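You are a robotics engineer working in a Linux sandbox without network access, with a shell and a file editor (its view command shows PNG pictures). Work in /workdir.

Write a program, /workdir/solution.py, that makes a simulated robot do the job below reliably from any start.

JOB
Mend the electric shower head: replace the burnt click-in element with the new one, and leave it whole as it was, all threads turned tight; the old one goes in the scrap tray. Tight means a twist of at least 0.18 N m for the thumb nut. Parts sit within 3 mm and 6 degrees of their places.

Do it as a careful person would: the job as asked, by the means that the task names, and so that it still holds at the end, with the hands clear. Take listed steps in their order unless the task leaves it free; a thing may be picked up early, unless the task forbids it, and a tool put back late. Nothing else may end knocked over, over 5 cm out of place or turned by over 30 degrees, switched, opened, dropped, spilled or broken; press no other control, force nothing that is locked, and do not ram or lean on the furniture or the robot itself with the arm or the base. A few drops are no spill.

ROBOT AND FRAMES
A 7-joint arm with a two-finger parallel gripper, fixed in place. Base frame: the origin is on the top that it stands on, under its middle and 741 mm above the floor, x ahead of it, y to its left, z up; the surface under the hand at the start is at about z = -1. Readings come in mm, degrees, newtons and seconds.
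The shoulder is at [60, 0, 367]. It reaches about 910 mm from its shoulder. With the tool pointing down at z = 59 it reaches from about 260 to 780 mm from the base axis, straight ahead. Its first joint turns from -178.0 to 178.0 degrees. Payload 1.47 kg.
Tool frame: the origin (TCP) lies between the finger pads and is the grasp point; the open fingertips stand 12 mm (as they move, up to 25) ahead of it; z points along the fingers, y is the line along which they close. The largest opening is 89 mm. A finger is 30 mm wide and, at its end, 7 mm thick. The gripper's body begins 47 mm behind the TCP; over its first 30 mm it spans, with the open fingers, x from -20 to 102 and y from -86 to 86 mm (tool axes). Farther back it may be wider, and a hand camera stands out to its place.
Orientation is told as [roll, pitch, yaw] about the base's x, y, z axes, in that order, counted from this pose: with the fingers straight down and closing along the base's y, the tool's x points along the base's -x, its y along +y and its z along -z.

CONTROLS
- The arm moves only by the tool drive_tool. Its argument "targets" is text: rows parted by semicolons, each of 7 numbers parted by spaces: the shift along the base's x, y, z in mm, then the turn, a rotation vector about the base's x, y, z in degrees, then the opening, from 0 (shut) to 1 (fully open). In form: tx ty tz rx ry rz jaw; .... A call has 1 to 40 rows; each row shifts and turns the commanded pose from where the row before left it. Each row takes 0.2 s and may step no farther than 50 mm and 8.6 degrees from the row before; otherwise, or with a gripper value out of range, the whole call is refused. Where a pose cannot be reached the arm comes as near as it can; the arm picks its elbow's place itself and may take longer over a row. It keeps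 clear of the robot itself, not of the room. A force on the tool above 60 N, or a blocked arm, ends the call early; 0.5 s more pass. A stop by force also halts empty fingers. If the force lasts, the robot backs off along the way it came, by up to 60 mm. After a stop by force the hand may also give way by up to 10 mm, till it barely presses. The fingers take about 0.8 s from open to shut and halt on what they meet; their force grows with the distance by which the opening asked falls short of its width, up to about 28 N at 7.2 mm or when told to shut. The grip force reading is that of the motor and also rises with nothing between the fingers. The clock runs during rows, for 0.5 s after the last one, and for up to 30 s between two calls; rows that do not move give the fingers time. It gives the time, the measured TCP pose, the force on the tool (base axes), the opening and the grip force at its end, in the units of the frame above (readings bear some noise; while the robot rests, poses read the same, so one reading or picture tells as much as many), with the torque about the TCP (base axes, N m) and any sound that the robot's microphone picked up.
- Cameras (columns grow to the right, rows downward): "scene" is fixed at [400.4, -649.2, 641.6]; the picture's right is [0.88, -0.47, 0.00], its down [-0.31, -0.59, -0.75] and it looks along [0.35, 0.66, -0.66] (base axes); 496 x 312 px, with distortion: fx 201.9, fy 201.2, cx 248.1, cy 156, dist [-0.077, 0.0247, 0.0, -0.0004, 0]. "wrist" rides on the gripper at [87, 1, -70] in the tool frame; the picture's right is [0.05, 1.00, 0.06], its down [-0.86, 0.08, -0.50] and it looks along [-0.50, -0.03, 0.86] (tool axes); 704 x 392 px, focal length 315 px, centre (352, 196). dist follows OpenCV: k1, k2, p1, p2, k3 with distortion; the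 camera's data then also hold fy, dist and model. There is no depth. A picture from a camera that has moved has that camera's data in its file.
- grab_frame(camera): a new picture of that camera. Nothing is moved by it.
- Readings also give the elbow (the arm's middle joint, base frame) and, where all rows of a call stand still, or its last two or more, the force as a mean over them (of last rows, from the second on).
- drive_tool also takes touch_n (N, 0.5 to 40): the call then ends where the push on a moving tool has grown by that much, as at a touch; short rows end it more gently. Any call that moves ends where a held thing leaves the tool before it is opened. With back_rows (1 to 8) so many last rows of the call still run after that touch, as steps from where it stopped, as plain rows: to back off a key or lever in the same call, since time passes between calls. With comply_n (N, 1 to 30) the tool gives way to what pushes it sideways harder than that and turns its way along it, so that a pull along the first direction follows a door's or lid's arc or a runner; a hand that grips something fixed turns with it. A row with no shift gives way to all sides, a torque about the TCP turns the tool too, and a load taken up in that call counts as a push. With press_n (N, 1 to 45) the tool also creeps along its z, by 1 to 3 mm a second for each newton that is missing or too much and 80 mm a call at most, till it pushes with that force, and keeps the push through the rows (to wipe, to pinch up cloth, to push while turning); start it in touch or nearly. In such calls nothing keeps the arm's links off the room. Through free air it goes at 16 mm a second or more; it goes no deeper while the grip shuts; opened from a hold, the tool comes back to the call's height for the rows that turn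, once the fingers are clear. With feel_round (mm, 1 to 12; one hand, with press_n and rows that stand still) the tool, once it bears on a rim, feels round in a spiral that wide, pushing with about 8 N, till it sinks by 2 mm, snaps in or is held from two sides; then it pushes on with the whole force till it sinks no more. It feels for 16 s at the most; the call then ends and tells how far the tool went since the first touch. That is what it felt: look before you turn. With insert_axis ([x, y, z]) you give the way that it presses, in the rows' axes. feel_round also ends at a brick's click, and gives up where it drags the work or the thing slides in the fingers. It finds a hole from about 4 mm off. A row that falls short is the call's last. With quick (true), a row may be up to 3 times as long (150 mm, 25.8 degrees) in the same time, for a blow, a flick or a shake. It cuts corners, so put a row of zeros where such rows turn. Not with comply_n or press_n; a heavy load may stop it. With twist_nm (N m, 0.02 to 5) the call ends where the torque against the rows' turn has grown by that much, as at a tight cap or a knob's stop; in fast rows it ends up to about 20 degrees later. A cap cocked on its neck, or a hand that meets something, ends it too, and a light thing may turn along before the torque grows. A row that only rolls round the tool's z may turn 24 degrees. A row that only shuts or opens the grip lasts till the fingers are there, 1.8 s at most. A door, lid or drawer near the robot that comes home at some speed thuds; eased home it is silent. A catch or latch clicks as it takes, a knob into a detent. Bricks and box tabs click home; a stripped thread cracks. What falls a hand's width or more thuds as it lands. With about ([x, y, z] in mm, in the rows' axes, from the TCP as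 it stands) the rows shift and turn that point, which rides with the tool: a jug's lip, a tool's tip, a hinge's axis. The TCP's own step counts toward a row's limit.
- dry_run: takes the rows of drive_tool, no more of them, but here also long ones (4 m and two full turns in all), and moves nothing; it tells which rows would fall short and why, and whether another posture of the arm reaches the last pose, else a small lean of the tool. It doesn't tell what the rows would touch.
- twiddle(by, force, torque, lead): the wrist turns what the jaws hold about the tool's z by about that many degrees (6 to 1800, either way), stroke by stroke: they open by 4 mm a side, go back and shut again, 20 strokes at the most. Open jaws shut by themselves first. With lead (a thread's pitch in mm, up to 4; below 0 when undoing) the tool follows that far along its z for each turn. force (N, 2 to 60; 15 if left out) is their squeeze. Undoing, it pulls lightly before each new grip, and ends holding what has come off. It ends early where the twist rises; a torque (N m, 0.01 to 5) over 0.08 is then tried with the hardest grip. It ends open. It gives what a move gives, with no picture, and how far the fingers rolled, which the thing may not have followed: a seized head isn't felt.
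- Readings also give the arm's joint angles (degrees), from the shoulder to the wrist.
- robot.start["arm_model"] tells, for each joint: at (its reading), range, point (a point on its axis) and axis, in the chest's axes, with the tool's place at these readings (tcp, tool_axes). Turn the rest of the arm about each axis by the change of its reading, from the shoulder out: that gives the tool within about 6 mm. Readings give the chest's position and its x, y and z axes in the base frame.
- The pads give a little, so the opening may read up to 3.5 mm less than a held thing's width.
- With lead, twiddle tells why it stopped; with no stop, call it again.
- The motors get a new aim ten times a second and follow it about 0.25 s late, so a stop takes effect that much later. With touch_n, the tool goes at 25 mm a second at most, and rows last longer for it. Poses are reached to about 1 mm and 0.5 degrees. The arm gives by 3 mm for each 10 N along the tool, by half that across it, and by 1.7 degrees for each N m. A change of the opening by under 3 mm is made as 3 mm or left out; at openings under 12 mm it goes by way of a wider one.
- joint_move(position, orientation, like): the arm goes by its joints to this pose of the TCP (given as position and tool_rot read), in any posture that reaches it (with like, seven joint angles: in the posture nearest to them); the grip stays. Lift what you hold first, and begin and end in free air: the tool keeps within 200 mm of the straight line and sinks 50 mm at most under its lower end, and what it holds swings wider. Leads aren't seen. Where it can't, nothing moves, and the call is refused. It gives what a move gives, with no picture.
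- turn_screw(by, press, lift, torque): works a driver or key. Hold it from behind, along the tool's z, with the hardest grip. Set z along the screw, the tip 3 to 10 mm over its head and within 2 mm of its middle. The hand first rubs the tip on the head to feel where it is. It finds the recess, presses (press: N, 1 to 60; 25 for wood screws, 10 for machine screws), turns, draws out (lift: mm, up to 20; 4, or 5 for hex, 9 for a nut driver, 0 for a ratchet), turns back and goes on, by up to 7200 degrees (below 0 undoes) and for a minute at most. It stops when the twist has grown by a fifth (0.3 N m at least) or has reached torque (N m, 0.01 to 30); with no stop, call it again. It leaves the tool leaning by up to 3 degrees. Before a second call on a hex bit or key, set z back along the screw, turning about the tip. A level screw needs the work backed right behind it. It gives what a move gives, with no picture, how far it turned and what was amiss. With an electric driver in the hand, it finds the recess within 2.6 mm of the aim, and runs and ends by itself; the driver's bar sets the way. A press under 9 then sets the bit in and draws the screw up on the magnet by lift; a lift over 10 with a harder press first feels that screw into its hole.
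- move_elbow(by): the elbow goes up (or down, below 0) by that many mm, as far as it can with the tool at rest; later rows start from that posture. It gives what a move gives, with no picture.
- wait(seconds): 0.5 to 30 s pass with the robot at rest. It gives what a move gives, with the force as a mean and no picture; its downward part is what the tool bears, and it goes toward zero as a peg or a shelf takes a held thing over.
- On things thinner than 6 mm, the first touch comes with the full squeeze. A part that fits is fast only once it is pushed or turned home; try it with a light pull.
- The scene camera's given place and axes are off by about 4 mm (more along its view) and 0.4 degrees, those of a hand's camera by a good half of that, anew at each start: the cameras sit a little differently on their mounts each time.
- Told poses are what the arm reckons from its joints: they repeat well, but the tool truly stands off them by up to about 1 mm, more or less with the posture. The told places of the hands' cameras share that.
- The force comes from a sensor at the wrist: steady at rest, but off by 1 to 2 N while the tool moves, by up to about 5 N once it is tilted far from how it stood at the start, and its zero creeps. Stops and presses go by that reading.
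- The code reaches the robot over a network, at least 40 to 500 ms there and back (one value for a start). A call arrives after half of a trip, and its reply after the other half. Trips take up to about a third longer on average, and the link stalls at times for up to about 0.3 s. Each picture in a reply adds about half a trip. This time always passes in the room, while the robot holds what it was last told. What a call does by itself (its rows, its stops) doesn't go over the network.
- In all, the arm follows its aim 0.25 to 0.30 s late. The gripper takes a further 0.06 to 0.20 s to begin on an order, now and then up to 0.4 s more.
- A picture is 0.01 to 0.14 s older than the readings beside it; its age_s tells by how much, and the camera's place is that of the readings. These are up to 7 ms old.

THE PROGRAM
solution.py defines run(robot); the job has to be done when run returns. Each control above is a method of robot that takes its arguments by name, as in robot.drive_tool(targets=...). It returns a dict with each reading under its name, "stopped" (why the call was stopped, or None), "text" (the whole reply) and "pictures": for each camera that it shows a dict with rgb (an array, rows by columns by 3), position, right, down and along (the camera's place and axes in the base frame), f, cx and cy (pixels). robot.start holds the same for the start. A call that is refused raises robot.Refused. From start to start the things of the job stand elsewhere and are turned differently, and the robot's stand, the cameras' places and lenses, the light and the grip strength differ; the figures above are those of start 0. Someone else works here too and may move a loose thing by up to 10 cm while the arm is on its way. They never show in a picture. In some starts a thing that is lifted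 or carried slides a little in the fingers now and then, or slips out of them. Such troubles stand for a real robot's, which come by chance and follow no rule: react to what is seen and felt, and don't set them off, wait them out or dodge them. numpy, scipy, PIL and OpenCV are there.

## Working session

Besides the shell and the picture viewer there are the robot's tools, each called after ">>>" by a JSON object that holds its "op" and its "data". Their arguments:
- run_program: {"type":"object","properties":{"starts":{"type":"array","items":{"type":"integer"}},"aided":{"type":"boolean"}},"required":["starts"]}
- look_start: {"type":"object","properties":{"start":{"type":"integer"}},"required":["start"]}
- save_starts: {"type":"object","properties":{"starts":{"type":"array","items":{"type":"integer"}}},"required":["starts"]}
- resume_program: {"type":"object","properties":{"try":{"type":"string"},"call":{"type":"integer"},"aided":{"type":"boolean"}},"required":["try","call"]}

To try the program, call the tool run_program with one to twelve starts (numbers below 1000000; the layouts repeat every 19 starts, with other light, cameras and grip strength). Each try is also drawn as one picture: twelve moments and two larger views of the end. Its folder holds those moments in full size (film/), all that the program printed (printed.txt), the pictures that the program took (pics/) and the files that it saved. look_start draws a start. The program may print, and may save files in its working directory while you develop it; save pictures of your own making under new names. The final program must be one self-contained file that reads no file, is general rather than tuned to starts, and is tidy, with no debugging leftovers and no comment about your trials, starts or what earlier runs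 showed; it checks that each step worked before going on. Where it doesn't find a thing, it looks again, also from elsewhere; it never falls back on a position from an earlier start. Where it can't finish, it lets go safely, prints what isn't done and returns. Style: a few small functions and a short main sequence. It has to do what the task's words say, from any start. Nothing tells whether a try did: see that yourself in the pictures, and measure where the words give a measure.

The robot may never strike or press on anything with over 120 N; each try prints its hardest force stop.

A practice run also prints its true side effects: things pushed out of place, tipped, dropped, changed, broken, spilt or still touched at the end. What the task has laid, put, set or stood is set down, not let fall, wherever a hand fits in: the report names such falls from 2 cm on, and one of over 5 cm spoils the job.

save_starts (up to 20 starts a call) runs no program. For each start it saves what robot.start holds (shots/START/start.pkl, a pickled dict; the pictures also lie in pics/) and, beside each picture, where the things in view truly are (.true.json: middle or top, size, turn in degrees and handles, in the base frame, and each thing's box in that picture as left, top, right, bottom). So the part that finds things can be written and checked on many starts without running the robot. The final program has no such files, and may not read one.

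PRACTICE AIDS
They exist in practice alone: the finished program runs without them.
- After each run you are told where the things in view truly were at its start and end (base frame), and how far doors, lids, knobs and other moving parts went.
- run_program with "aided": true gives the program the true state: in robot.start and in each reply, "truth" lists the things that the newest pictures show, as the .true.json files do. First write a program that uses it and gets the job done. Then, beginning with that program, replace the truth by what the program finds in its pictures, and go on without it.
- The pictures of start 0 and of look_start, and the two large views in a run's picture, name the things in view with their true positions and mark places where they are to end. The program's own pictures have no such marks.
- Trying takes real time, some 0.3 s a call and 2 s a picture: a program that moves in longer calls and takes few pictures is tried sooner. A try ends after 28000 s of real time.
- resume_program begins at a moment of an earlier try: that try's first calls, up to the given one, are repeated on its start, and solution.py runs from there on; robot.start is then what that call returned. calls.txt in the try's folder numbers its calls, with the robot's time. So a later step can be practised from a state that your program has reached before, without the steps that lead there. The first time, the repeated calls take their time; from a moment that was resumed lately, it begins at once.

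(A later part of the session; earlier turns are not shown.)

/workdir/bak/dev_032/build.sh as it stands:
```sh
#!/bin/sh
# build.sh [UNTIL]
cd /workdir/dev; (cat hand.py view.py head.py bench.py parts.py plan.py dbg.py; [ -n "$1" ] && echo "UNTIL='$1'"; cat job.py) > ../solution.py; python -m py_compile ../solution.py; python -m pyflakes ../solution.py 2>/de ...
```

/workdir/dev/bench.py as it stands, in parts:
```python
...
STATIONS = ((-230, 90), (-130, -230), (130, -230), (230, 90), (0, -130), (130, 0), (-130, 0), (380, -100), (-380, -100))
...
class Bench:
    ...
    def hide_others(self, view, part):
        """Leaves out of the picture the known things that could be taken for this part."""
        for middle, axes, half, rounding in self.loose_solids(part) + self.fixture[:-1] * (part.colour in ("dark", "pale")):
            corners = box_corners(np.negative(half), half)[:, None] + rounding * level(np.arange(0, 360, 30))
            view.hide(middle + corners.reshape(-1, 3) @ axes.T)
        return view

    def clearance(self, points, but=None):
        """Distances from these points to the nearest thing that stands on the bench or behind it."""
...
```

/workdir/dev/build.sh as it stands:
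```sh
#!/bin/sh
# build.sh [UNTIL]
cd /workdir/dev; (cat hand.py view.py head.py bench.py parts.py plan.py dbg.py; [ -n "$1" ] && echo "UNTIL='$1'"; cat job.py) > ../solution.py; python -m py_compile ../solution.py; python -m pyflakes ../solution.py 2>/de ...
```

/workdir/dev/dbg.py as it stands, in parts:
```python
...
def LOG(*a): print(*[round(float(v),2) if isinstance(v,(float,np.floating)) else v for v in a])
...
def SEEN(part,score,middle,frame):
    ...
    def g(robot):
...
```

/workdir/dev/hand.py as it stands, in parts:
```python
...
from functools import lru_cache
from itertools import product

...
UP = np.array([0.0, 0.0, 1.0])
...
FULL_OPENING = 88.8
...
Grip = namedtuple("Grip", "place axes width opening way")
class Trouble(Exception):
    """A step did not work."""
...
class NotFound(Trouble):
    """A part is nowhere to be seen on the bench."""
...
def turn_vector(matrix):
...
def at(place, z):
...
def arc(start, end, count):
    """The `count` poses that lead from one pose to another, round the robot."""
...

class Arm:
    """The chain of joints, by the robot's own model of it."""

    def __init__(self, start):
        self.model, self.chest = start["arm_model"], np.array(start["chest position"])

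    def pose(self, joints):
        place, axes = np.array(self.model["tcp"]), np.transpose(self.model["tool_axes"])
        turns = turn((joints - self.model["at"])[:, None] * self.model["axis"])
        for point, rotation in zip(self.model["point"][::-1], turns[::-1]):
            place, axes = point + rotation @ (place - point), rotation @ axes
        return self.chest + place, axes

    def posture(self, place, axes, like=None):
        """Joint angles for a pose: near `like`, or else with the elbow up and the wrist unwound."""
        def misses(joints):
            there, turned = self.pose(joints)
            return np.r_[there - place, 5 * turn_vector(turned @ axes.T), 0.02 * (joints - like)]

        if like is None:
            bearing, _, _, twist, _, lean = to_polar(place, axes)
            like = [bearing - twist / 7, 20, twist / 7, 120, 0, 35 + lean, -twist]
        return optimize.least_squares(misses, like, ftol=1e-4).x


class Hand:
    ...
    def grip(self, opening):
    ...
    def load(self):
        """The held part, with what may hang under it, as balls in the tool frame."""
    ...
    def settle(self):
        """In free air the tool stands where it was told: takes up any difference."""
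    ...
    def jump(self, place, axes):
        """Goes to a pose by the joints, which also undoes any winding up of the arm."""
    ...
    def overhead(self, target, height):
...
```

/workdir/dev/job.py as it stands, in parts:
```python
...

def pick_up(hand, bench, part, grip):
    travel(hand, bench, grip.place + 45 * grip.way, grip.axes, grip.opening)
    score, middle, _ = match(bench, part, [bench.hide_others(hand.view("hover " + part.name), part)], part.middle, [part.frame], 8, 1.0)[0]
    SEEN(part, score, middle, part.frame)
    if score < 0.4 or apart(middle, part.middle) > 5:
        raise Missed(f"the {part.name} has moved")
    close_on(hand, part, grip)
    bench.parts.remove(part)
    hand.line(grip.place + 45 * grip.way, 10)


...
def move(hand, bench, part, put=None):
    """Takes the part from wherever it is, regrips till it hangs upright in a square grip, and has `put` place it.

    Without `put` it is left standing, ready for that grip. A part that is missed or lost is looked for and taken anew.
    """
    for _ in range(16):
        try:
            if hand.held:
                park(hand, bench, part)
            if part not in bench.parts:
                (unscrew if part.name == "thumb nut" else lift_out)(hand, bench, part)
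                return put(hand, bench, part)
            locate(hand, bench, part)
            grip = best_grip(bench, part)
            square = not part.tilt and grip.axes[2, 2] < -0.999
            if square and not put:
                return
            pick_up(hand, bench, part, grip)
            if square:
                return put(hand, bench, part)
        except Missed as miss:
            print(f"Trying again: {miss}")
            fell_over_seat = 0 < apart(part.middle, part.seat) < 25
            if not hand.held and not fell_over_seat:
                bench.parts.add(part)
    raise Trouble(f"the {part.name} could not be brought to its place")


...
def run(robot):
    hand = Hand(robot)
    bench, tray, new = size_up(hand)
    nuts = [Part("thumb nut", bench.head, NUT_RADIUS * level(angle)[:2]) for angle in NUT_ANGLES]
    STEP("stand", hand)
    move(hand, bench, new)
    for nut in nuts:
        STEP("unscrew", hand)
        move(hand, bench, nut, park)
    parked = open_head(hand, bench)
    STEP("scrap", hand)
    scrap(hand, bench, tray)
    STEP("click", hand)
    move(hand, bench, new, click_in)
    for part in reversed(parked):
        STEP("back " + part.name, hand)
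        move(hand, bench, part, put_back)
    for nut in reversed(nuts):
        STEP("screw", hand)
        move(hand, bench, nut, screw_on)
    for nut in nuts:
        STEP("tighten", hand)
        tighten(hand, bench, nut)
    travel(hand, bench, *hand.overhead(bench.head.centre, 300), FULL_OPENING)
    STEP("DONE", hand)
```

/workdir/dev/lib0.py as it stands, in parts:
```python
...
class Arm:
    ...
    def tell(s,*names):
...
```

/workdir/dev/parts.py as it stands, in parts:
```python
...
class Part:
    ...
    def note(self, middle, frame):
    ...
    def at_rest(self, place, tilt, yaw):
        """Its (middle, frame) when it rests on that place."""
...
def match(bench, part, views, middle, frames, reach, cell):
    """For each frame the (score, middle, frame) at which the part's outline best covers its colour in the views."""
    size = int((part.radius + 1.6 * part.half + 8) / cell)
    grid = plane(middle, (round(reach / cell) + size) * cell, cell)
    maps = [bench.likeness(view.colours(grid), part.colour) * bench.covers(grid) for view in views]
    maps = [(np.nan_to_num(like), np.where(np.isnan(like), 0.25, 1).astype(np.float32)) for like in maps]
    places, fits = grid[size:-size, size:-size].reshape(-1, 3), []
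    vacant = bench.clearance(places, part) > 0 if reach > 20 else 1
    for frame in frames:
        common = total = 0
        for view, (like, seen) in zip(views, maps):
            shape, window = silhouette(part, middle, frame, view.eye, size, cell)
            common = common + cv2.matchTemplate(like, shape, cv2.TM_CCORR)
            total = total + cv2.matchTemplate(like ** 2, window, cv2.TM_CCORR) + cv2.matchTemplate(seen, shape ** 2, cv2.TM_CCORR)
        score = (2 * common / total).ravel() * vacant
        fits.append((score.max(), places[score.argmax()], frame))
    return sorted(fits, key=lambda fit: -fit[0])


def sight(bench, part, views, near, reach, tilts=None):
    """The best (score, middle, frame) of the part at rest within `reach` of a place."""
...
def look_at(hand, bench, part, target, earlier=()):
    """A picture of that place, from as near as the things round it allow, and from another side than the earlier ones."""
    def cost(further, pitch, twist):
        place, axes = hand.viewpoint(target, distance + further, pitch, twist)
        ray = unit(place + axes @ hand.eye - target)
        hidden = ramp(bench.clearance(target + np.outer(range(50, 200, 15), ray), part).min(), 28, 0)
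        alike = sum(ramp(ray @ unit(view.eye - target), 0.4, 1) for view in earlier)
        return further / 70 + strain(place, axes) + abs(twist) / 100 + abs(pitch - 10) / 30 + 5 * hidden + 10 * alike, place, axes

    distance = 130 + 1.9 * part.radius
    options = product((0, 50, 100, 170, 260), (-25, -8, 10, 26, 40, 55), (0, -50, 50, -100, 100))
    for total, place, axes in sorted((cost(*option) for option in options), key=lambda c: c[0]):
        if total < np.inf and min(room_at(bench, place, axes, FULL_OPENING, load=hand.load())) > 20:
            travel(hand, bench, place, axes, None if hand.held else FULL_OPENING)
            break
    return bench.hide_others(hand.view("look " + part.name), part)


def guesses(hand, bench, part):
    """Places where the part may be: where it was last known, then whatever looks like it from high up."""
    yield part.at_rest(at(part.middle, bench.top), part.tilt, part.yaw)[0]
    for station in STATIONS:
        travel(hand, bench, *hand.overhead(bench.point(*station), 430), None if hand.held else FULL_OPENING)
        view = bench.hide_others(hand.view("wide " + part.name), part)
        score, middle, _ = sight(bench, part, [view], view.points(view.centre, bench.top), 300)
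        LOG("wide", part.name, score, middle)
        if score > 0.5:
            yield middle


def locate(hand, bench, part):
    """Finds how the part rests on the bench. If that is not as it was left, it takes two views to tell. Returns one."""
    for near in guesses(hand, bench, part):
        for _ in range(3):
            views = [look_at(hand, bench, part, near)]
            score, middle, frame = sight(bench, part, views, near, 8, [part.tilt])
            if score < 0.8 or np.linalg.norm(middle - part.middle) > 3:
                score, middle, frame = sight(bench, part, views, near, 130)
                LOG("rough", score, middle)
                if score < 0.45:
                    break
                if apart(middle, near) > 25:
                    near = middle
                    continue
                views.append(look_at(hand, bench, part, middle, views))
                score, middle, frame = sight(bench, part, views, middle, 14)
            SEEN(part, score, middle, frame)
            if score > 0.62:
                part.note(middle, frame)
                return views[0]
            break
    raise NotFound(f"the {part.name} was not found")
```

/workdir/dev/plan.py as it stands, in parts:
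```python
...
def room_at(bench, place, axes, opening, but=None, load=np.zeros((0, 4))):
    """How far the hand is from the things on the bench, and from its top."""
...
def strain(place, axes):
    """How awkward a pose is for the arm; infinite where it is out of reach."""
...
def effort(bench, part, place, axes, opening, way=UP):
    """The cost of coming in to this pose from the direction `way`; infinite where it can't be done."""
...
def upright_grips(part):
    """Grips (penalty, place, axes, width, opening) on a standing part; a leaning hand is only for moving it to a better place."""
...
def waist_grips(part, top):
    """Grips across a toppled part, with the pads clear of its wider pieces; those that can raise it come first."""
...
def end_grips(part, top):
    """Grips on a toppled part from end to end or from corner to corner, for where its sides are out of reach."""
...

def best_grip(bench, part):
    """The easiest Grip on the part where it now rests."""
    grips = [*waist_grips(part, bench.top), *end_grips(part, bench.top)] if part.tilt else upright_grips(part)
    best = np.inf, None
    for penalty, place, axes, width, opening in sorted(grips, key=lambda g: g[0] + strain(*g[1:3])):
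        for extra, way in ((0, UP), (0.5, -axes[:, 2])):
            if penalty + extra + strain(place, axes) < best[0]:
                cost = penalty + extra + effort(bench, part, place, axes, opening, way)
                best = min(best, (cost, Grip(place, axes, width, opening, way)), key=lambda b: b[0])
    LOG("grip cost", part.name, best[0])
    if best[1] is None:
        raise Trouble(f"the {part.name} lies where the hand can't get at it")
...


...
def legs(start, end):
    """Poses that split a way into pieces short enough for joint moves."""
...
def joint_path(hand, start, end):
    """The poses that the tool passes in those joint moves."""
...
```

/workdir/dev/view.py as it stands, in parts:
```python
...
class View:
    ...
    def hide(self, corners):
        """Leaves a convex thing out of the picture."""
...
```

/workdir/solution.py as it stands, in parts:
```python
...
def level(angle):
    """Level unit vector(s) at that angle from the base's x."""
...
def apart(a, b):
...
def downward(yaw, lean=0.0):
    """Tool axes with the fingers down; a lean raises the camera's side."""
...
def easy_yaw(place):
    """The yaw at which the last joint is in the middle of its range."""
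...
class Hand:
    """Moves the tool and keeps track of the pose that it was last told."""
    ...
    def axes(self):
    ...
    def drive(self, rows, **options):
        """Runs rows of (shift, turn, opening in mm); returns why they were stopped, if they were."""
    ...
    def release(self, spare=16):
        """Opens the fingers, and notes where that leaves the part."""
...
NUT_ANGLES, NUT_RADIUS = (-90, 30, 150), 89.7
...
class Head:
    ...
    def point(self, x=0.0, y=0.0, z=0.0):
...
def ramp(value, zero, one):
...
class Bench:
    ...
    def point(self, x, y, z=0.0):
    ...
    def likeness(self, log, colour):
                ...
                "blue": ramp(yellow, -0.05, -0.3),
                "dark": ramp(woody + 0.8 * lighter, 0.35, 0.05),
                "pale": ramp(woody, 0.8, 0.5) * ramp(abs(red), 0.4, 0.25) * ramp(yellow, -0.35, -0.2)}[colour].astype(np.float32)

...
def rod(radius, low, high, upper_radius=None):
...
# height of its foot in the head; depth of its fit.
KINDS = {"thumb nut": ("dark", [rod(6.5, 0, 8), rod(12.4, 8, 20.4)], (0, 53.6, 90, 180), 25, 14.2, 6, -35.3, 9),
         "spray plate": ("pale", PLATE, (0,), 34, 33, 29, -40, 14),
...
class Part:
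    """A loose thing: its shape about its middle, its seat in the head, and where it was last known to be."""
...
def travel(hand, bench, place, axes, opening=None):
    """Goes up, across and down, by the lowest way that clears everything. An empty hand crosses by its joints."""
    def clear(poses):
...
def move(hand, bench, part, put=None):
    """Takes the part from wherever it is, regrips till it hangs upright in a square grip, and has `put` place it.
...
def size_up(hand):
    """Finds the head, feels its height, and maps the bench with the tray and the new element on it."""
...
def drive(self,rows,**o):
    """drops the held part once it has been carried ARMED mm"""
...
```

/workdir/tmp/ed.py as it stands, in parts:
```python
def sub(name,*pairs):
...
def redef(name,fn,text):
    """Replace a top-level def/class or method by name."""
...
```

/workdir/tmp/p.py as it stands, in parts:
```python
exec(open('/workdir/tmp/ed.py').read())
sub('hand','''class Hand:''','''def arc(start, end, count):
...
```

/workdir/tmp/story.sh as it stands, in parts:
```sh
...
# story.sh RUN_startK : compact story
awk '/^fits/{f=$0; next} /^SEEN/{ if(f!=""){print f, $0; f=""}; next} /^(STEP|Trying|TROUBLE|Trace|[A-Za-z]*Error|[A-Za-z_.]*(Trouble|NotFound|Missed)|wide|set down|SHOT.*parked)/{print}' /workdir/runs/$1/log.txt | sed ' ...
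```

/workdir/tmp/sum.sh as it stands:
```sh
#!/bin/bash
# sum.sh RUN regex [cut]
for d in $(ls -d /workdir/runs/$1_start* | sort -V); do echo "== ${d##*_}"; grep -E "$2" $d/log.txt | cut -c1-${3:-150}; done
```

View /workdir/tmp/m1.png

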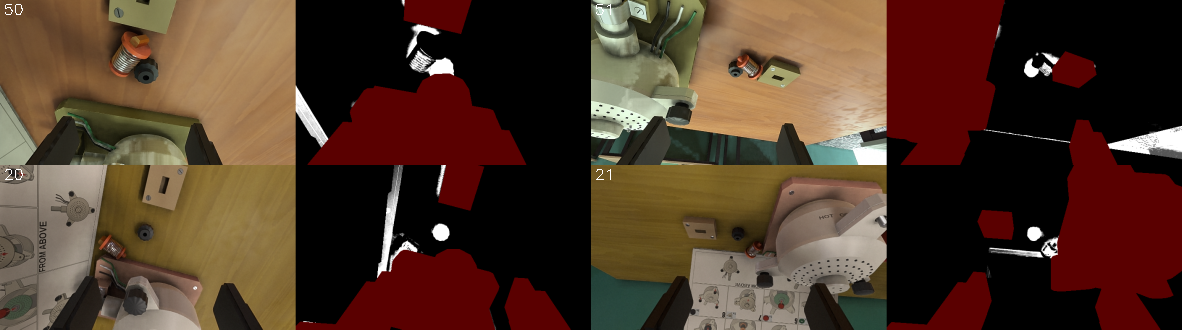

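```bash
cd /workdir && python - <<'E'
exec(open('/workdir/tmp/ed.py').read())
sub('parts','rod(6.5, 0, 8), rod(12.4, 8, 20.4)], (0, 53.6, 90, 180)','rod(7.2, 0, 8), rod(12.4, 8, 20.4)], (0, 57, 90, 180)')
sub('bench','"dark": ramp(woody + 0.8 * lighter, 0.35, 0.05),','"dark": ramp(woody + 0.8 * lighter, 0.35, 0.05) * ramp(redder, 0.25, 0.1),')
E
cat > dev/e7.py <<'E'

@safely
def run(robot):
    hand = Hand(robot)
    bench, tray, new = size_up(hand)
    nuts = [Part("thumb nut", bench.head, NUT_RADIUS * level(angle)[:2]) for angle in NUT_ANGLES]
    todo=[(115,14),(40,14),(115,0),(40,40)]*4
    def toss(hand,bench,part):
        if last: print('RESULT',last[0],'dist %.0f'%apart(last[1],FIRST[0][0]),'tilt',FIRST[0][1]); last.clear()
        z,step=todo.pop(0)
        p=bench.point(-30,-190,z+20); travel(hand,bench,p,downward(easy_yaw(p)))
        d=step*bench.head.axes[:,0]; hand.held=None
        hand.drive([[*d,0,0,0,0]]*1+[[*d,0,0,0,45]]*3); hand.held=part; hand.release(); bench.parts.add(part)
        last[:]=[(z,step),part.middle]; FIRST.clear(); print('TOSS',z,step)
    last=[]; FIRST=[]
    global locate
    _l=locate
    def locate(h,b,p):
        v=_l(h,b,p); FIRST.append((p.middle,p.tilt)); return v
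    for nut in nuts:
        try:
            while todo: move(hand,bench,nut,toss)
        except Trouble as t:
            print('RESULT TROUBLE',last,FIRST[:1],t); last.clear(); hand.release()
E
dev/build.sh; cat dev/e7.py >> solution.py
```

```text
1324 ../solution.py
```

>>> {"op": "run_program", "data": {"starts": [9,14], "aided": true}}

```text
start 9: the program ran to its end; ended at 1428 s after 773 calls; force stops 0; side effects: none; picture: runs/036_start9/film.png
truly, at the start (base frame, mm): spray plate middle [523.0, 69.0, 110.0], turned -12.0 degrees; new element middle [706.0, 186.0, 11.0], turned 133.0 degrees; thumb nut middle [509.0, 1.0, 106.0], turned 26.0 degrees; thumb nut middle [610.0, 116.0, 106.0], turned -63.0 degrees; thumb nut middle [460.0, 146.0, 105.0], turned -12.0 degrees; scrap tray top [345.0, 117.0, 2.0], turned -2.0 degrees; scrap tray middle [345.0, 117.0, 13.0], turned -2.0 degrees
truly, at the end (base frame, mm): spray plate middle [523.0, 69.0, 110.0], turned -12.0 degrees; thumb nut middle [714.0, -81.0, 10.0], turned 65.0 degrees; thumb nut middle [470.0, -261.0, 10.0], turned -52.0 degrees; thumb nut middle [502.0, -101.0, 8.0], turned -177.0 degrees; scrap tray top [345.0, 117.0, 2.0], turned -2.0 degrees; scrap tray middle [345.0, 117.0, 13.0], turned -2.0 degrees

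start 14: the program ran to its end; ended at 954 s after 607 calls; force stops 0; side effects: none; picture: runs/036_start14/film.png
truly, at the start (base frame, mm): spray plate middle [458.0, 122.0, 120.0], turned -4.0 degrees; new element middle [390.0, 34.0, 14.0], turned -146.0 degrees; thumb nut middle [453.0, 46.0, 117.0], turned -112.0 degrees; thumb nut middle [546.0, 186.0, 116.0], turned 105.0 degrees; thumb nut middle [378.0, 197.0, 115.0], turned -4.0 degrees; scrap tray top [300.0, 189.0, 3.0], turned 104.0 degrees; leaflet middle [427.0, 413.0, 139.0], turned 2.0 degrees; scrap tray middle [300.0, 189.0, 14.0], turned 104.0 degrees
truly, at the end (base frame, mm): new element middle [383.0, 40.0, 14.0], turned -150.0 degrees; thumb nut middle [427.0, -69.0, 13.0], turned 156.0 degrees; thumb nut middle [249.0, -77.0, 10.0], turned 174.0 degrees; thumb nut middle [442.0, -2.0, 10.0], turned -15.0 degrees; scrap tray top [300.0, 189.0, 3.0], turned 104.0 degrees; scrap tray middle [300.0, 189.0, 14.0], turned 104.0 degrees; leaflet middle [427.0, 413.0, 139.0], turned 2.0 degrees
```

```bash
cd /workdir && tmp/sum.sh 036 'RESULT|Trying|Error' 170
```

```text
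== start9
RESULT (115, 14) dist 33 tilt 0
RESULT (40, 14) dist 42 tilt 57
RESULT (115, 0) dist 78 tilt 90
RESULT (40, 40) dist 94 tilt 0
RESULT TROUBLE [(115, 14), array([ 515.3 , -103.3 ,  111.87])] [(array([348.39, 327.05,   8.77]), 180)] the thumb nut lies where the hand can't get at it
RESULT (40, 14) dist 87 tilt 90
RESULT (115, 0) dist 37 tilt 57
RESULT (40, 40) dist 99 tilt 180
RESULT (115, 14) dist 36 tilt 0
RESULT (40, 14) dist 31 tilt 0
RESULT (115, 0) dist 12 tilt 57
RESULT (40, 40) dist 47 tilt 90
RESULT TROUBLE [(115, 14), array([ 514.9 , -103.15,  112.27])] [(array([382.84, 317.21,  10.96]), 90)] the thumb nut lies where the hand can't get at it
RESULT (40, 14) dist 39 tilt 0
RESULT (115, 0) dist 77 tilt 180
== start14
RESULT (115, 14) dist 161 tilt 90
Trying again: the thumb nut has moved
Trying again: the thumb nut has moved
Trying again: the thumb nut has moved
Trying again: the thumb nut has moved
Trying again: the thumb nut has moved
Trying again: the thumb nut has moved
Trying again: the thumb nut has moved
Trying again: the thumb nut has moved
Trying again: the thumb nut has moved
Trying again: the thumb nut has moved
Trying again: the thumb nut has moved
Trying again: the thumb nut has moved
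Trying again: the thumb nut has moved
Trying again: the thumb nut has moved
Trying again: the thumb nut has moved
Trying again: the thumb nut has moved
RESULT TROUBLE [(40, 14), array([473.64, -48.38,  38.76])] [(array([428.64, -65.63,  13.06]), 90)] the thumb nut could not be brought to its place
RESULT TROUBLE [(115, 0), array([416.95, -43.68, 112.42])] [(array([314.8 , 317.79,  13.06]), 90)] the thumb nut lies where the hand can't get at it
RESULT (40, 40) dist 90 tilt 180
RESULT (115, 14) dist 48 tilt 57
Trying again: the thumb nut has moved
Trying again: the thumb nut has moved
Trying again: the thumb nut has moved
Trying again: the thumb nut has moved
Trying again: the thumb nut has moved
Trying again: the thumb nut has moved
Trying again: the thumb nut has moved
Trying again: the thumb nut has moved
Trying again: the thumb nut has moved
Trying again: the thumb nut has moved
Trying again: the thumb nut has moved
Trying again: the thumb nut has moved
Trying again: the thumb nut has moved
Trying again: the thumb nut has moved
Trying again: the thumb nut has moved
Trying again: the thumb nut has moved
RESULT TROUBLE [(40, 14), array([473.87, -47.87,  39.06])] [(array([440.37,  -2.62,  12.19]), 57)] the thumb nut could not be brought to its place
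```

```bash
cd /workdir && for k in 9 14; do grep -E '^(SEEN|TOSS|rough|wide|RESULT|Trying|grip cost)' runs/036_start$k/log.txt | sed 's/thumb nut/nut/; s/  */ /g; s/from last/fl/' > tmp/s$k.txt; done; grep -B9 "RESULT TROUBLE" tmp/s9.txt | cut -c1-130; echo; grep -B8 "can't get" tmp/s14.txt | cut -c1-130;  grep -B4 "not be brought" tmp/s14.txt | cut -c1-130; tail -5 runs/036_start9/log.txt
```

```text
grip cost nut 0.64
SEEN 44 nut 0.99 [ 525.19 -101.84 8.77] tilt 0 way 0 fl 0.0 err [2.19 0.16 0.77] yaw 44.0 tilt 0
RESULT (40, 40) dist 94 tilt 0
TOSS 115 14
rough 0.0 [ 381.3 -237.3 8.77]
wide nut 0.8 [347.89 322.05 10.96]
rough 0.77 [347.64 320.8 10.96]
SEEN 48 nut 0.71 [348.39 327.05 8.77] tilt 180 way -132 fl 461.6 err [-111.61 181.05 -96.23] yaw -12.0 tilt 0
grip cost nut inf
RESULT TROUBLE [(115, 14), array([ 515.3 , -103.3 , 111.87])] [(array([348.39, 327.05, 8.77]), 180)] the nut lies where the hand c
--
grip cost nut 0.43
SEEN 118 nut 0.99 [620. -62.67 8.77] tilt 0 way 0 fl 0.0 err [2. 0.33 0.77] yaw -128.0 tilt 0
RESULT (40, 40) dist 47 tilt 90
TOSS 115 14
rough 0.36 [ 477.65 -237.15 10.96]
wide nut 0.79 [372.34 317.46 10.96]
rough 0.71 [371.34 316.71 10.96]
SEEN 122 nut 0.73 [382.84 317.21 10.96] tilt 90 way -30 fl 440.6 err [-77.16 171.21 -94.04] yaw -12.0 tilt 0
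grip cost nut inf
RESULT TROUBLE [(115, 14), array([ 514.9 , -103.15, 112.27])] [(array([382.84, 317.21, 10.96]), 90)] the nut lies where the hand c

Trying again: the nut has moved
RESULT TROUBLE [(40, 14), array([473.64, -48.38, 38.76])] [(array([428.64, -65.63, 13.06]), 90)] the nut could not be brought to i
TOSS 115 0
rough 0.41 [282.95 -72.18 13.06]
wide nut 0.73 [313.3 311.04 13.06]
rough 0.74 [315.8 310.54 13.06]
SEEN 63 nut 0.72 [314.8 317.79 13.06] tilt 90 way -86 fl 375.6 err [ -63.2 120.79 -101.94] yaw -4.0 tilt 0
grip cost nut inf
RESULT TROUBLE [(115, 0), array([416.95, -43.68, 112.42])] [(array([314.8 , 317.79, 13.06]), 90)] the nut lies where the hand can'
SEEN 58 nut 0.98 [429.14 -65.63 13.06] tilt 90 way -103 fl 0.0 err [1.14 0.37 0.06] yaw 168.0 tilt 90
grip cost nut 2.75
SEEN 59 nut 0.08 [429.14 -66.63 13.06] tilt 90 way -103 fl 1.0 err [ 1.14 -0.63 0.06] yaw 168.0 tilt 90
Trying again: the nut has moved
RESULT TROUBLE [(40, 14), array([473.64, -48.38, 38.76])] [(array([428.64, -65.63, 13.06]), 90)] the nut could not be brought to i
--
SEEN 131 nut 0.82 [440.37 -2.62 12.19] tilt 57 way 15 fl 0.0 err [-1.63 -0.62 2.19] yaw -15.0 tilt 180
grip cost nut 8.59
SEEN 132 nut 0.62 [440.37 -9.62 12.19] tilt 57 way 15 fl 7.0 err [-1.63 -7.62 2.19] yaw -15.0 tilt 180
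Trying again: the nut has moved
RESULT TROUBLE [(40, 14), array([473.87, -47.87, 39.06])] [(array([440.37, -2.62, 12.19]), 57)] the nut could not be brought to it
RESULT (115, 0) dist 77 tilt 180
  m t 1425.0 n 4  p 460.3 -91.8 58.5 d 0.1 0.1 -0.1 tw 0 ln 0 F 0.6 0.8 -0.2 Tz 0.03 w 24.4 j -12 24 0 140 0 16 0  
  m t 1426.6 n 4  p 617.3 -123.8 58.6 d 0.3 -0.1 -0.0 tw -0 ln 0 F 0.7 -0.1 -0.1 Tz 0.03 w 45.1 j -12 43 0 103 0 34 0  
  m t 1428.0 n 1  p 616.9 -124.1 58.8 d -0.1 -0.4 0.2 tw -0 ln 0 F 0.4 0.1 0.1 Tz 0.04 w 61.0 j -12 43 0 103 0 34 0  
TOSS 40 40
```

```bash
cd /workdir && python tmp/t23.py 036_start9 dark 45 47 119 120; cp tmp/m1.png tmp/ma.png;  python tmp/t23.py 036_start14 dark 59 60 131 132; python -c "
import cv2,numpy as np
a,b=cv2.imread('tmp/ma.png'),cv2.imread('tmp/m1.png'); cv2.imwrite('tmp/m1.png',np.vstack([a,b]))"
```

```text
(no output)
```

View /workdir/tmp/m1.png

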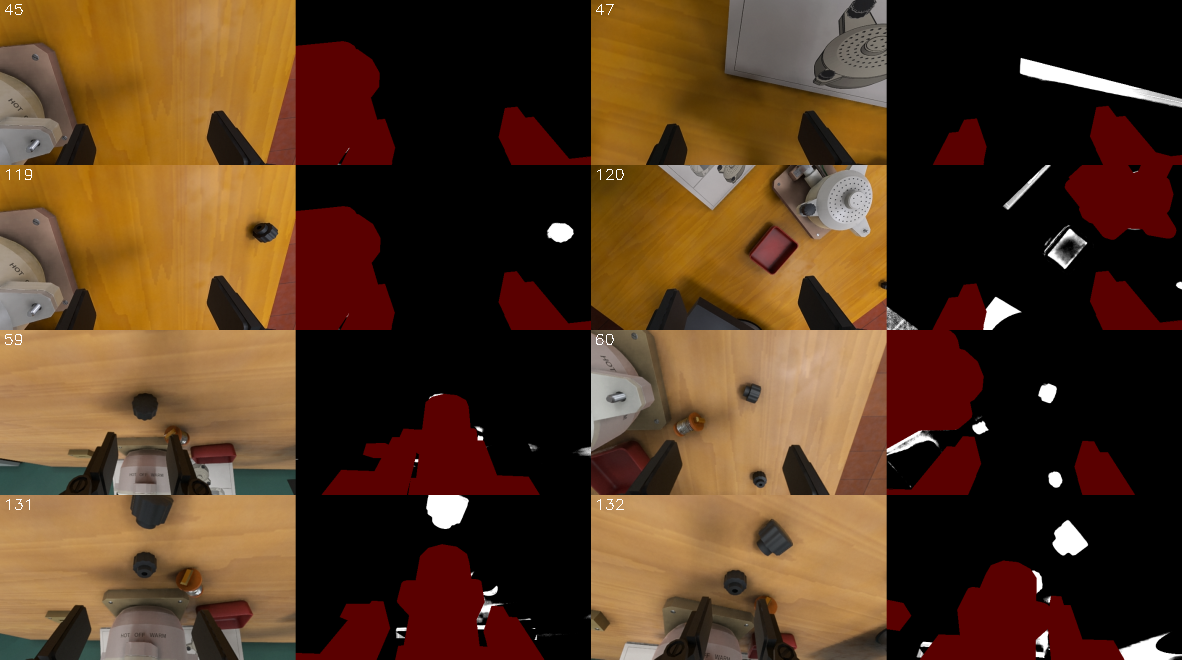

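```bash
cd /workdir && python - <<'E'
exec(open('/workdir/tmp/ed.py').read())
sub('bench','view.hide(middle + corners.reshape(-1, 3) @ axes.T)','view.hide(np.maximum(middle + corners.reshape(-1, 3) @ axes.T, [-np.inf, -np.inf, self.top]))')
sub('parts','bench.clearance(places, part) > 0 if','bench.clearance(places, part) > 5 if')
redef('parts','guesses','''
def guesses(hand, bench, part):
    """Places where the part may be: where it was last known, then whatever looks like it from high up."""
    last = at(part.middle, bench.top)
    yield part.at_rest(last, part.tilt, part.yaw)[0]
    for station in [last] + sorted((bench.point(*station) for station in STATIONS), key=lambda place: apart(place, last)):
        travel(hand, bench, *hand.overhead(station, 430), None if hand.held else FULL_OPENING)
        view = bench.hide_others(hand.view("wide " + part.name), part)
        score, middle, _ = sight(bench, part, [view], station, 300)
        LOG("wide", part.name, score, middle)
        if score > 0.5:
            yield middle


def examine(hand, bench, part, near):
    """(score, middle, frame, view) of the part near this place. If it is not as it was left, it takes two views to tell."""
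    view = look_at(hand, bench, part, near)
    score, middle, frame = sight(bench, part, [view], near, 8, [part.tilt])
    if score < 0.8 or np.linalg.norm(middle - part.middle) > 3:
        score, middle, frame = sight(bench, part, [view], near, 130)
        LOG("rough", score, middle)
        if score > 0.45:
            view = view if apart(middle, near) < 25 else look_at(hand, bench, part, middle)
            score, middle, frame = sight(bench, part, [view, look_at(hand, bench, part, middle, [view])], middle, 14)
    SEEN(part, score, middle, frame)
    return score, middle, frame, view
''')
redef('parts','locate','''
def locate(hand, bench, part):
    """Finds how the part rests on the bench, and returns a view of it."""
    fits = []
    for near in guesses(hand, bench, part):
        fits.append(examine(hand, bench, part, near))
        if fits[-1][0] > 0.75:
            break
    score, middle, frame, view = max(fits, key=lambda fit: fit[0])
    if score < 0.6:
        raise NotFound(f"the {part.name} was not found")
    part.note(middle, frame)
    return view
''')
redef('hand','rows_to','')
sub('hand','''class Arm:''','''def steps(start, end, longest):
    """The (shift, turn) rows along that arc, as few as the limits allow."""
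    for count in range(1, 200):
        poses = [start] + arc(start, end, count)
        rows = np.array([[*p1 - p0, *turn_vector(r1 @ r0.T)] for (p0, r0), (p1, r1) in zip(poses, poses[1:])])
        if np.linalg.norm(rows[:, :3], axis=1).max() < longest and np.linalg.norm(rows[:, 3:], axis=1).max() < 8.4:
            return rows


class Arm:''')
redef('hand','go','''
    def go(self, place, axes=None, opening=None, via=()):
        """A move through free air, on arcs round the robot; slower with a part in the hand."""
        poses = [(self.aim, self.aim_axes), *via, (place, self.aim_axes if axes is None else axes)]
        rows = [[*row, self.opening if opening is None else opening]
                for leg in zip(poses, poses[1:]) for row in steps(*leg, 22 if self.held else 40)]
        for first in range(0, len(rows), 40):
            stopped = self.drive(rows[first:first + 40])
            if stopped:
                raise (Missed if "reach" in stopped else Trouble)(stopped)
        self.settle()
''')
redef('plan','travel','''
def carry(hand, bench, place, axes):
    """Takes the held part to this pose, as low over the bench as the things on it allow."""
    def clear_height(spot, turned):
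        for z in np.arange(min(hand.aim[2], place[2], 400), 420, 8):
            if min(room_at(bench, at(spot, z), turned, hand.width, load=hand.load())) > 22:
                break
        return z

    start = hand.aim, hand.aim_axes
    poses = [start] + arc(start, (place, axes), len(steps(start, (at(place, hand.aim[2]), axes), 14)))
    needed = ndimage.maximum_filter([hand.aim[2], *(clear_height(*pose) for pose in poses), place[2]], 3)[1:-1]
    heights = [max(needed - 14 * abs(np.arange(len(poses)) - index)) for index in range(len(poses))]
    hand.go(place, axes, via=[(at(spot, z), turned) for (spot, turned), z in zip(poses, heights)])


def travel(hand, bench, place, axes, opening=FULL_OPENING):
    """Goes to this pose clear of everything. An empty hand goes up, across by its joints, and down while it opens."""
    if hand.held:
        return carry(hand, bench, place, axes)
    for z in np.arange(min(hand.aim[2], place[2], 400), 420, 12):
        start, end = (at(hand.aim, max(z, hand.aim[2])), hand.aim_axes), (at(place, max(z, place[2])), axes)
        poses = chain([start], arc(start, end, 24), joint_path(hand, start, end))
        if all(min(room_at(bench, *pose, max(hand.width, opening))) > 14 for pose in poses):
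            break
    if z > hand.aim[2] + 1:
        hand.go(*start)
    for leg in legs(start, end):
        hand.jump(*leg)
    if np.linalg.norm(hand.aim - place) > 1 or opening != hand.opening:
        hand.go(place, axes, opening)
''')
sub('hand','from itertools import product','from itertools import chain, product')
s=open('/workdir/dev/parts.py').read().replace(', None if hand.held else FULL_OPENING)',')'); open('/workdir/dev/parts.py','w').write(s)
redef('plan','best_grip','''
def best_grip(bench, part, failed=()):
    """The easiest Grip on the part where it now rests, unlike the ones that failed."""
    grips = [*waist_grips(part, bench.top), *end_grips(part, bench.top)] if part.tilt else upright_grips(part)
    best = np.inf, None
    for penalty, place, axes, width, opening in sorted(grips, key=lambda g: g[0] + strain(*g[1:3])):
        penalty += 2 * sum(apart(place, grip.place) < 15 and np.linalg.norm(axes - grip.axes) < 0.8 for grip in failed)
        for extra, way in ((0, UP), (0.5, -axes[:, 2])):
            if penalty + extra + strain(place, axes) < best[0]:
                cost = penalty + extra + effort(bench, part, place, axes, opening, way)
                best = min(best, (cost, Grip(place, axes, width, opening, way)), key=lambda b: b[0])
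    LOG("grip cost", part.name, best[0])
    if best[1] is None:
        raise Trouble(f"the {part.name} lies where the hand can't get at it")
    return best[1]
''')
sub('job','''    for _ in range(16):
        try:
''','''    failed = []
    for _ in range(16):
        try:
''','grip = best_grip(bench, part)','grip = best_grip(bench, part, failed)','''            pick_up(hand, bench, part, grip)
''','''            failed.append(grip)
            pick_up(hand, bench, part, grip)
            failed.clear()
''',', 300), FULL_OPENING)',', 300))')
E
python - <<'E'
import re
p='/workdir/dev/hand.py'; s=open(p).read(); s=re.sub(r'\n\n\n    def','\n\n    def',s); open(p,'w').write(s)
E
dev/build.sh
```

```text
1347 ../solution.py
```

>>> {"op": "run_program", "data": {"starts": [1,5,6,12,15,8], "aided": true}}

```text
start 1: the program ran to its end; ended at 1503 s after 657 calls; force stops 0; side effects: sh spacer is still touched; picture: runs/037_start1/film.png
truly, at the start (base frame, mm): spray plate middle [457.0, 274.0, 109.0], turned 14.0 degrees; new element middle [586.0, 232.0, 5.0], turned 19.0 degrees; thumb nut middle [476.0, 202.0, 106.0], turned 97.0 degrees; thumb nut middle [520.0, 359.0, 107.0], turned 83.0 degrees; thumb nut middle [362.0, 319.0, 104.0], turned 14.0 degrees; scrap tray top [290.0, 219.0, -5.0], turned 95.0 degrees; leaflet middle [297.0, 505.0, 119.0], turned 15.0 degrees; scrap tray middle [290.0, 219.0, 5.0], turned 95.0 degrees
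truly, at the end (base frame, mm): coil spacer middle [449.0, 284.0, 97.0], turned 133.0 degrees; heating chamber middle [389.0, -63.0, 28.0], turned -30.0 degrees; strainer disc middle [302.0, 79.0, -2.0], turned -15.0 degrees; flow restrictor middle [645.0, 188.0, 1.0], turned 0.0 degrees; spray plate middle [566.0, 69.0, 13.0], turned -30.0 degrees; new element middle [452.0, 293.0, 53.0], turned 14.0 degrees; thumb nut middle [434.0, -2.0, 2.0], turned -63.0 degrees; thumb nut middle [619.0, 252.0, 2.0], turned 69.0 degrees; thumb nut middle [361.0, 11.0, 2.0], turned -23.0 degrees; burnt click-in element middle [291.0, 220.0, 22.0], turned 75.0 degrees; scrap tray top [290.0, 219.0, -5.0], turned 95.0 degrees; scrap tray middle [290.0, 219.0, 5.0], turned 95.0 degrees; leaflet middle [297.0, 505.0, 119.0], turned 15.0 degrees

start 5: the program ran to its end; ended at 1385 s after 604 calls; force stops 0; side effects: none; picture: runs/037_start5/film.png
truly, at the start (base frame, mm): spray plate middle [518.0, -40.0, 104.0], turned -11.0 degrees; new element middle [660.0, -51.0, 4.0], turned 66.0 degrees; thumb nut middle [504.0, -109.0, 100.0], turned -17.0 degrees; thumb nut middle [606.0, 8.0, 99.0], turned -11.0 degrees; thumb nut middle [454.0, 37.0, 100.0], turned -127.0 degrees; scrap tray top [308.0, 33.0, -5.0], turned 27.0 degrees; leaflet middle [531.0, 269.0, 115.0], turned -7.0 degrees
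truly, at the end (base frame, mm): spray plate middle [518.0, -40.0, 104.0], turned -11.0 degrees; thumb nut middle [504.0, -109.0, 99.0], turned 160.0 degrees; thumb nut middle [606.0, 8.0, 99.0], turned 90.0 degrees; thumb nut middle [454.0, 37.0, 99.0], turned 49.0 degrees; burnt click-in element middle [308.0, 33.0, 20.0], turned -1.0 degrees; scrap tray top [308.0, 33.0, -5.0], turned 27.0 degrees; scrap tray middle [308.0, 33.0, 6.0], turned 27.0 degrees; leaflet middle [531.0, 269.0, 115.0], turned -7.0 degrees

start 6: the program ran to its end; ended at 2054 s after 972 calls; force stops 0; side effects: sh element is still touched; picture: runs/037_start6/film.png
truly, at the start (base frame, mm): spray plate middle [469.0, -106.0, 114.0], turned -30.0 degrees; new element middle [621.0, -231.0, 10.0], turned -15.0 degrees; thumb nut middle [432.0, -170.0, 110.0], turned 30.0 degrees; thumb nut middle [574.0, -88.0, 110.0], turned -48.0 degrees; thumb nut middle [432.0, -7.0, 109.0], turned -30.0 degrees; scrap tray top [352.0, 72.0, 0.0], turned -130.0 degrees
truly, at the end (base frame, mm): coil spacer middle [366.0, -404.0, 2.0], turned -77.0 degrees; heating chamber middle [624.0, -299.0, 33.0], turned -56.0 degrees; strainer disc middle [523.0, -414.0, 3.0], turned -78.0 degrees; flow restrictor middle [450.0, -279.0, 6.0], turned -60.0 degrees; spray plate middle [284.0, -258.0, 18.0], turned -75.0 degrees; new element middle [479.0, -89.0, 89.0], turned 150.0 degrees; thumb nut middle [436.0, -364.0, 7.0], turned 122.0 degrees; thumb nut middle [602.0, -217.0, 7.0], turned 38.0 degrees; thumb nut middle [286.0, 196.0, 7.0], turned 20.0 degrees; burnt click-in element middle [354.0, 74.0, 27.0], turned -14.0 degrees; scrap tray top [352.0, 72.0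, 0.0], turned -130.0 degrees; scrap tray middle [352.0, 72.0, 11.0], turned -130.0 degrees; leaflet middle [631.0, 134.0, 133.0], turned -31.0 degrees

start 12: the program ran to its end; ended at 1051 s after 521 calls; force stops 0; side effects: none; picture: runs/037_start12/film.png
truly, at the start (base frame, mm): spray plate middle [402.0, 224.0, 104.0], turned 5.0 degrees; new element middle [357.0, 94.0, 4.0], turned -169.0 degrees; thumb nut middle [408.0, 153.0, 100.0], turned -168.0 degrees; thumb nut middle [474.0, 294.0, 99.0], turned 5.0 degrees; thumb nut middle [319.0, 280.0, 100.0], turned 131.0 degrees; scrap tray top [199.0, 218.0, -5.0], turned -176.0 degrees; leaflet middle [370.0, 584.0, 122.0], turned 4.0 degrees; scrap tray middle [199.0, 218.0, 5.0], turned -176.0 degrees
truly, at the end (base frame, mm): spray plate middle [402.0, 224.0, 104.0], turned 5.0 degrees; thumb nut middle [408.0, 153.0, 99.0], turned -4.0 degrees; thumb nut middle [474.0, 294.0, 99.0], turned 173.0 degrees; thumb nut middle [319.0, 280.0, 99.0], turned -167.0 degrees; burnt click-in element middle [198.0, 220.0, 20.0], turned -16.0 degrees; scrap tray top [199.0, 218.0, -5.0], turned -176.0 degrees; scrap tray middle [199.0, 218.0, 5.0], turned -176.0 degrees; leaflet middle [370.0, 584.0, 122.0], turned 4.0 degrees

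start 15: the program ran to its end; ended at 2124 s after 855 calls; force stops 0; side effects: sh spacer is still touched; picture: runs/037_start15/film.png
truly, at the start (base frame, mm): spray plate middle [507.0, 92.0, 112.0], turned 4.0 degrees; new element middle [701.0, 287.0, 6.0], turned 51.0 degrees; thumb nut middle [512.0, 16.0, 107.0], turned 4.0 degrees; thumb nut middle [585.0, 168.0, 107.0], turned 4.0 degrees; thumb nut middle [418.0, 155.0, 108.0], turned 79.0 degrees; scrap tray top [338.0, 56.0, -4.0], turned 160.0 degrees; leaflet middle [405.0, 414.0, 124.0], turned 6.0 degrees; scrap tray middle [338.0, 56.0, 6.0], turned 160.0 degrees
truly, at the end (base frame, mm): coil spacer middle [505.0, 114.0, 98.0], turned 133.0 degrees; heating chamber middle [489.0, -88.0, 29.0], turned -80.0 degrees; strainer disc middle [349.0, -209.0, -2.0], turned -31.0 degrees; flow restrictor middle [353.0, -109.0, 1.0], turned 0.0 degrees; spray plate middle [604.0, -128.0, 13.0], turned -23.0 degrees; new element middle [505.0, 113.0, 55.0], turned 4.0 degrees; thumb nut middle [419.0, -75.0, 3.0], turned 110.0 degrees; thumb nut middle [661.0, 54.0, 3.0], turned 90.0 degrees; thumb nut middle [299.0, 198.0, 3.0], turned 106.0 degrees; burnt click-in element middle [341.0, 55.0, 23.0], turned -32.0 degrees; scrap tray top [338.0, 56.0, -4.0], turned 160.0 degrees; scrap tray middle [338.0, 56.0, 6.0], turned 160.0 degrees; leaflet middle [405.0, 414.0, 124.0], turned 6.0 degrees

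start 8: the program ran to its end; ended at 847 s after 426 calls; force stops 1, the hardest at 202 N; side effects: none; picture: runs/037_start8/film.png
truly, at the start (base frame, mm): spray plate middle [432.0, -79.0, 116.0], turned -35.0 degrees; new element middle [488.0, -165.0, 7.0], turned 36.0 degrees; thumb nut middle [388.0, -144.0, 112.0], turned 14.0 degrees; thumb nut middle [544.0, -70.0, 112.0], turned 7.0 degrees; thumb nut middle [402.0, 28.0, 112.0], turned -162.0 degrees; scrap tray top [245.0, 37.0, -3.0], turned 151.0 degrees; leaflet middle [596.0, 175.0, 130.0], turned -47.0 degrees; scrap tray middle [245.0, 37.0, 8.0], turned 151.0 degrees
truly, at the end (base frame, mm): heating chamber middle [445.0, -62.0, 67.0], turned -35.0 degrees; strainer disc middle [445.0, -62.0, 100.0], turned -35.0 degrees; flow restrictor middle [445.0, -62.0, 107.0], turned -35.0 degrees; spray plate middle [384.0, -320.0, 15.0], turned -75.0 degrees; new element middle [695.0, -437.0, 8.0], turned -126.0 degrees; thumb nut middle [242.0, -249.0, 4.0], turned -123.0 degrees; thumb nut middle [583.0, -303.0, 4.0], turned -153.0 degrees; thumb nut middle [342.0, 142.0, 4.0], turned -50.0 degrees; scrap tray top [245.0, 37.0, -3.0], turned 151.0 degrees
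```

```bash
cd /workdir && tmp/sum.sh 037 'DONE|Trying|Error|Trouble|NotFound|Missed|felt|turns|in tray|REFUSED' 170 | tr '\n' ';' | sed 's/==/\n==/g'
```

```text
== start1;Trying again: the part slipped out of the fingers;REFUSED;in tray 1670.17;Trying again: the spacer does not go down;Trying again: the spacer does not go down;Trying again: the spacer does not go down;Trying again: the spacer does not go down;Trying again: the spacer does not go down;Trying again: the spacer does not go down;Trying again: the spacer does not go down;Trying again: the spacer does not go down;Trying again: the spacer does not go down;Trying again: the spacer does not go down;Trying again: the spacer does not go down;Trying again: the spacer does not go down;Trying again: the spacer does not go down;Trying again: the spacer does not go down;Trying again: the spacer does not go down;Trying again: the spacer does not go down;    raise Trouble(f"the {part.name} could not be brought to its place");<run_path>.Trouble: the spacer could not be brought to its place;
== start5;in tray 1182.93;Trying again: the new element did not click in;turns 5.81;turns 5.83;turns 5.84;felt 0.39 14.0;felt 0.33 22.0;felt 0.36 45.99;STEP DONE 1385.0;
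== start6;in tray 780.26;Trying again: the new element did not click in;Trying again: the new element did not click in;Trying again: the new element did not click in;Trying again: the new element did not click in;Trying again: the new element did not click in;Trying again: the new element did not click in;Trying again: the new element did not click in;Trying again: the new element did not click in;Trying again: the new element did not click in;Trying again: the new element did not click in;Trying again: the new element did not click in;Trying again: the new element did not click in;Trying again: the new element did not click in;Trying again: the new element did not click in;Trying again: the new element did not click in;Trying again: the new element did not click in;    raise Trouble(f"the {part.name} could not be brought to its place");<run_path>.Trouble: the new element could not be brought to its place;
== start8;Trying again: the restrictor was not gripped;REFUSED;REFUSED;REFUSED;REFUSED;REFUSED;REFUSED;REFUSED;REFUSED;    raise Trouble(self.now["stopped"]);<run_path>.Trouble: the force on the tool passed its limit at 202 N (the readings are from after the stop); the commanded pose is now the measured one;
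== start12;in tray 1600.57;turns 5.45;turns 5.46;turns 5.52;felt 0.33 38.03;felt 0.39 29.98;felt 0.42 -18.02;STEP DONE 1051.3;
== start15;Trying again: the part slipped out of the fingers;Trying again: the part slipped out of the fingers;in tray 875.8;Trying again: the new element did not click in;Trying again: the new element did not click in;Trying again: the new element did not click in;Trying again: the new element did not click in;Trying again: the spacer does not go down;Trying again: the spacer does not go down;Trying again: the spacer does not go down;Trying again: the spacer does not go down;Trying again: the spacer does not go down;Trying again: the spacer does not go down;Trying again: the spacer does not go down;Trying again: the spacer does not go down;Trying again: the spacer does not go down;Trying again: the spacer does not go down;Trying again: the spacer does not go down;Trying again: the spacer does not go down;Trying again: the spacer does not go down;Trying again: the spacer does not go down;Trying again: the spacer does not go down;Trying again: the spacer does not go down;    raise Trouble(f"the {part.name} could not be brought to its place");<run_path>.Trouble: the spacer could not be brought to its place;
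```

```bash
cd /workdir && L=runs/037_start8/log.txt; awk '/STEP out restr/{p=1} p{print} /Trying/{if(p) exit}' $L | sed 's/ j [-0-9 ]*/ /' | cut -c1-150; grep -n "HEAD" $L; grep -B14 "Traceback" $L | cut -c1-190
```

```text
STEP out restrictor 461.0
  m t 462.7 n 3  p 405.3 -315.2 176.2 d -0.2 -0.3 0.3 tw -7 ln 0 F 0.5 0.4 -0.1 Tz -0.02 w 54.3 
  m t 464.0 n 0 JUMP=1.1/2 p 444.7 -60.7 175.8 d -0.1 0.9 -0.1 tw -0 ln 0 F 0.4 0.1 -0.1 Tz -0.01 w 54.3 
  m t 465.4 n 1  p 445.0 -61.8 156.6 d 0.1 -0.0 0.1 tw 0 ln 0 F 0.4 0.1 0.2 Tz 0.0 w 49.2 
  m t 467.3 n 6 touch=4 p 445.0 -62.3 127.9 d 0.1 -0.5 -0.6 tw 0 ln 0 F 0.4 0.0 0.4 Tz -0.01 w 49.2 
  m t 469.1 n 1  p 445.2 -62.3 128.2 d 0.3 -0.5 -0.3 tw 0 ln 0 F 0.4 0.1 0.5 Tz -0.01 w 38.8 
  m t 470.4 n 1  p 445.2 -62.3 128.1 d 0.3 -0.5 -0.4 tw 0 ln 0 F 0.5 -0.1 0.5 Tz -0.01 w 49.6 
  m t 471.7 n 3  p 444.6 -62.2 173.6 d -0.3 -0.4 0.1 tw 0 ln 0 F 0.4 0.2 0.4 Tz -0.02 w 49.6 
Trying again: the restrictor was not gripped
16:HEAD [444.87 -61.78 138.5 ] -34.709728524688956 1.1179228263163572
wide restrictor 0.82 [-141.7   338.65    3.66]
REFUSED
  m t 828.9 n 11  p -121.5 315.2 80.0 d 0.2 0.8 0.2 tw 1 ln 10 F -0.9 0.2 1.2 Tz -0.03 w 88.3 j 105 15 5 155 -43 0 32  
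rough 0.83 [-246.45  225.15    3.66]
REFUSED
  m t 832.8 n 4  p -238.8 224.4 85.6 d -0.0 -1.0 -0.1 tw 1 ln 8 F -0.3 -0.9 0.6 Tz 0.02 w 88.3 j 79 36 60 138 -50 43 35  
REFUSED
  m t 836.6 n 13  p -258.9 210.3 84.5 d -0.1 -0.6 0.7 tw 97 ln 25 F -1.0 -0.6 0.3 Tz -0.03 w 88.3 j 82 63 77 139 -93 84 -25  
fits {0: 0.523, 42: 0.621, 90: 0.561, 180: 0.661}
SEEN 100 restrictor 0.66 [-264.2   207.4     3.27] tilt 180 way -36 from last 1176.8
grip cost restrictor 5.19
  m t 841.7 n 9  p -259.0 210.2 420.5 d -0.2 -0.6 1.1 tw 97 ln 25 F -1.1 -0.5 0.1 Tz -0.05 w 88.3 j 92 78 132 115 -74 142 -34  
  m t 845.1 n 0 JUMP=0.9/13 p 95.1 514.3 418.9 d 0.5 0.3 -0.4 tw 64 ln 23 F -0.6 -0.9 0.0 Tz 0.02 w 88.3 j 66 -4 26 110 -20 61 -49  
  m t 846.6 n 0 JUMP=266.4/16 p 443.2 458.0 420.5 d 0.0 0.0 0.0 tw 44 ln 24 F -5.0 3.0 -2.6 Tz -0.15 w 88.3 j 45 7 10 100 -16 53 -32 the force on the tool passed its limit at 202 N (the read
Traceback (most recent call last):
```

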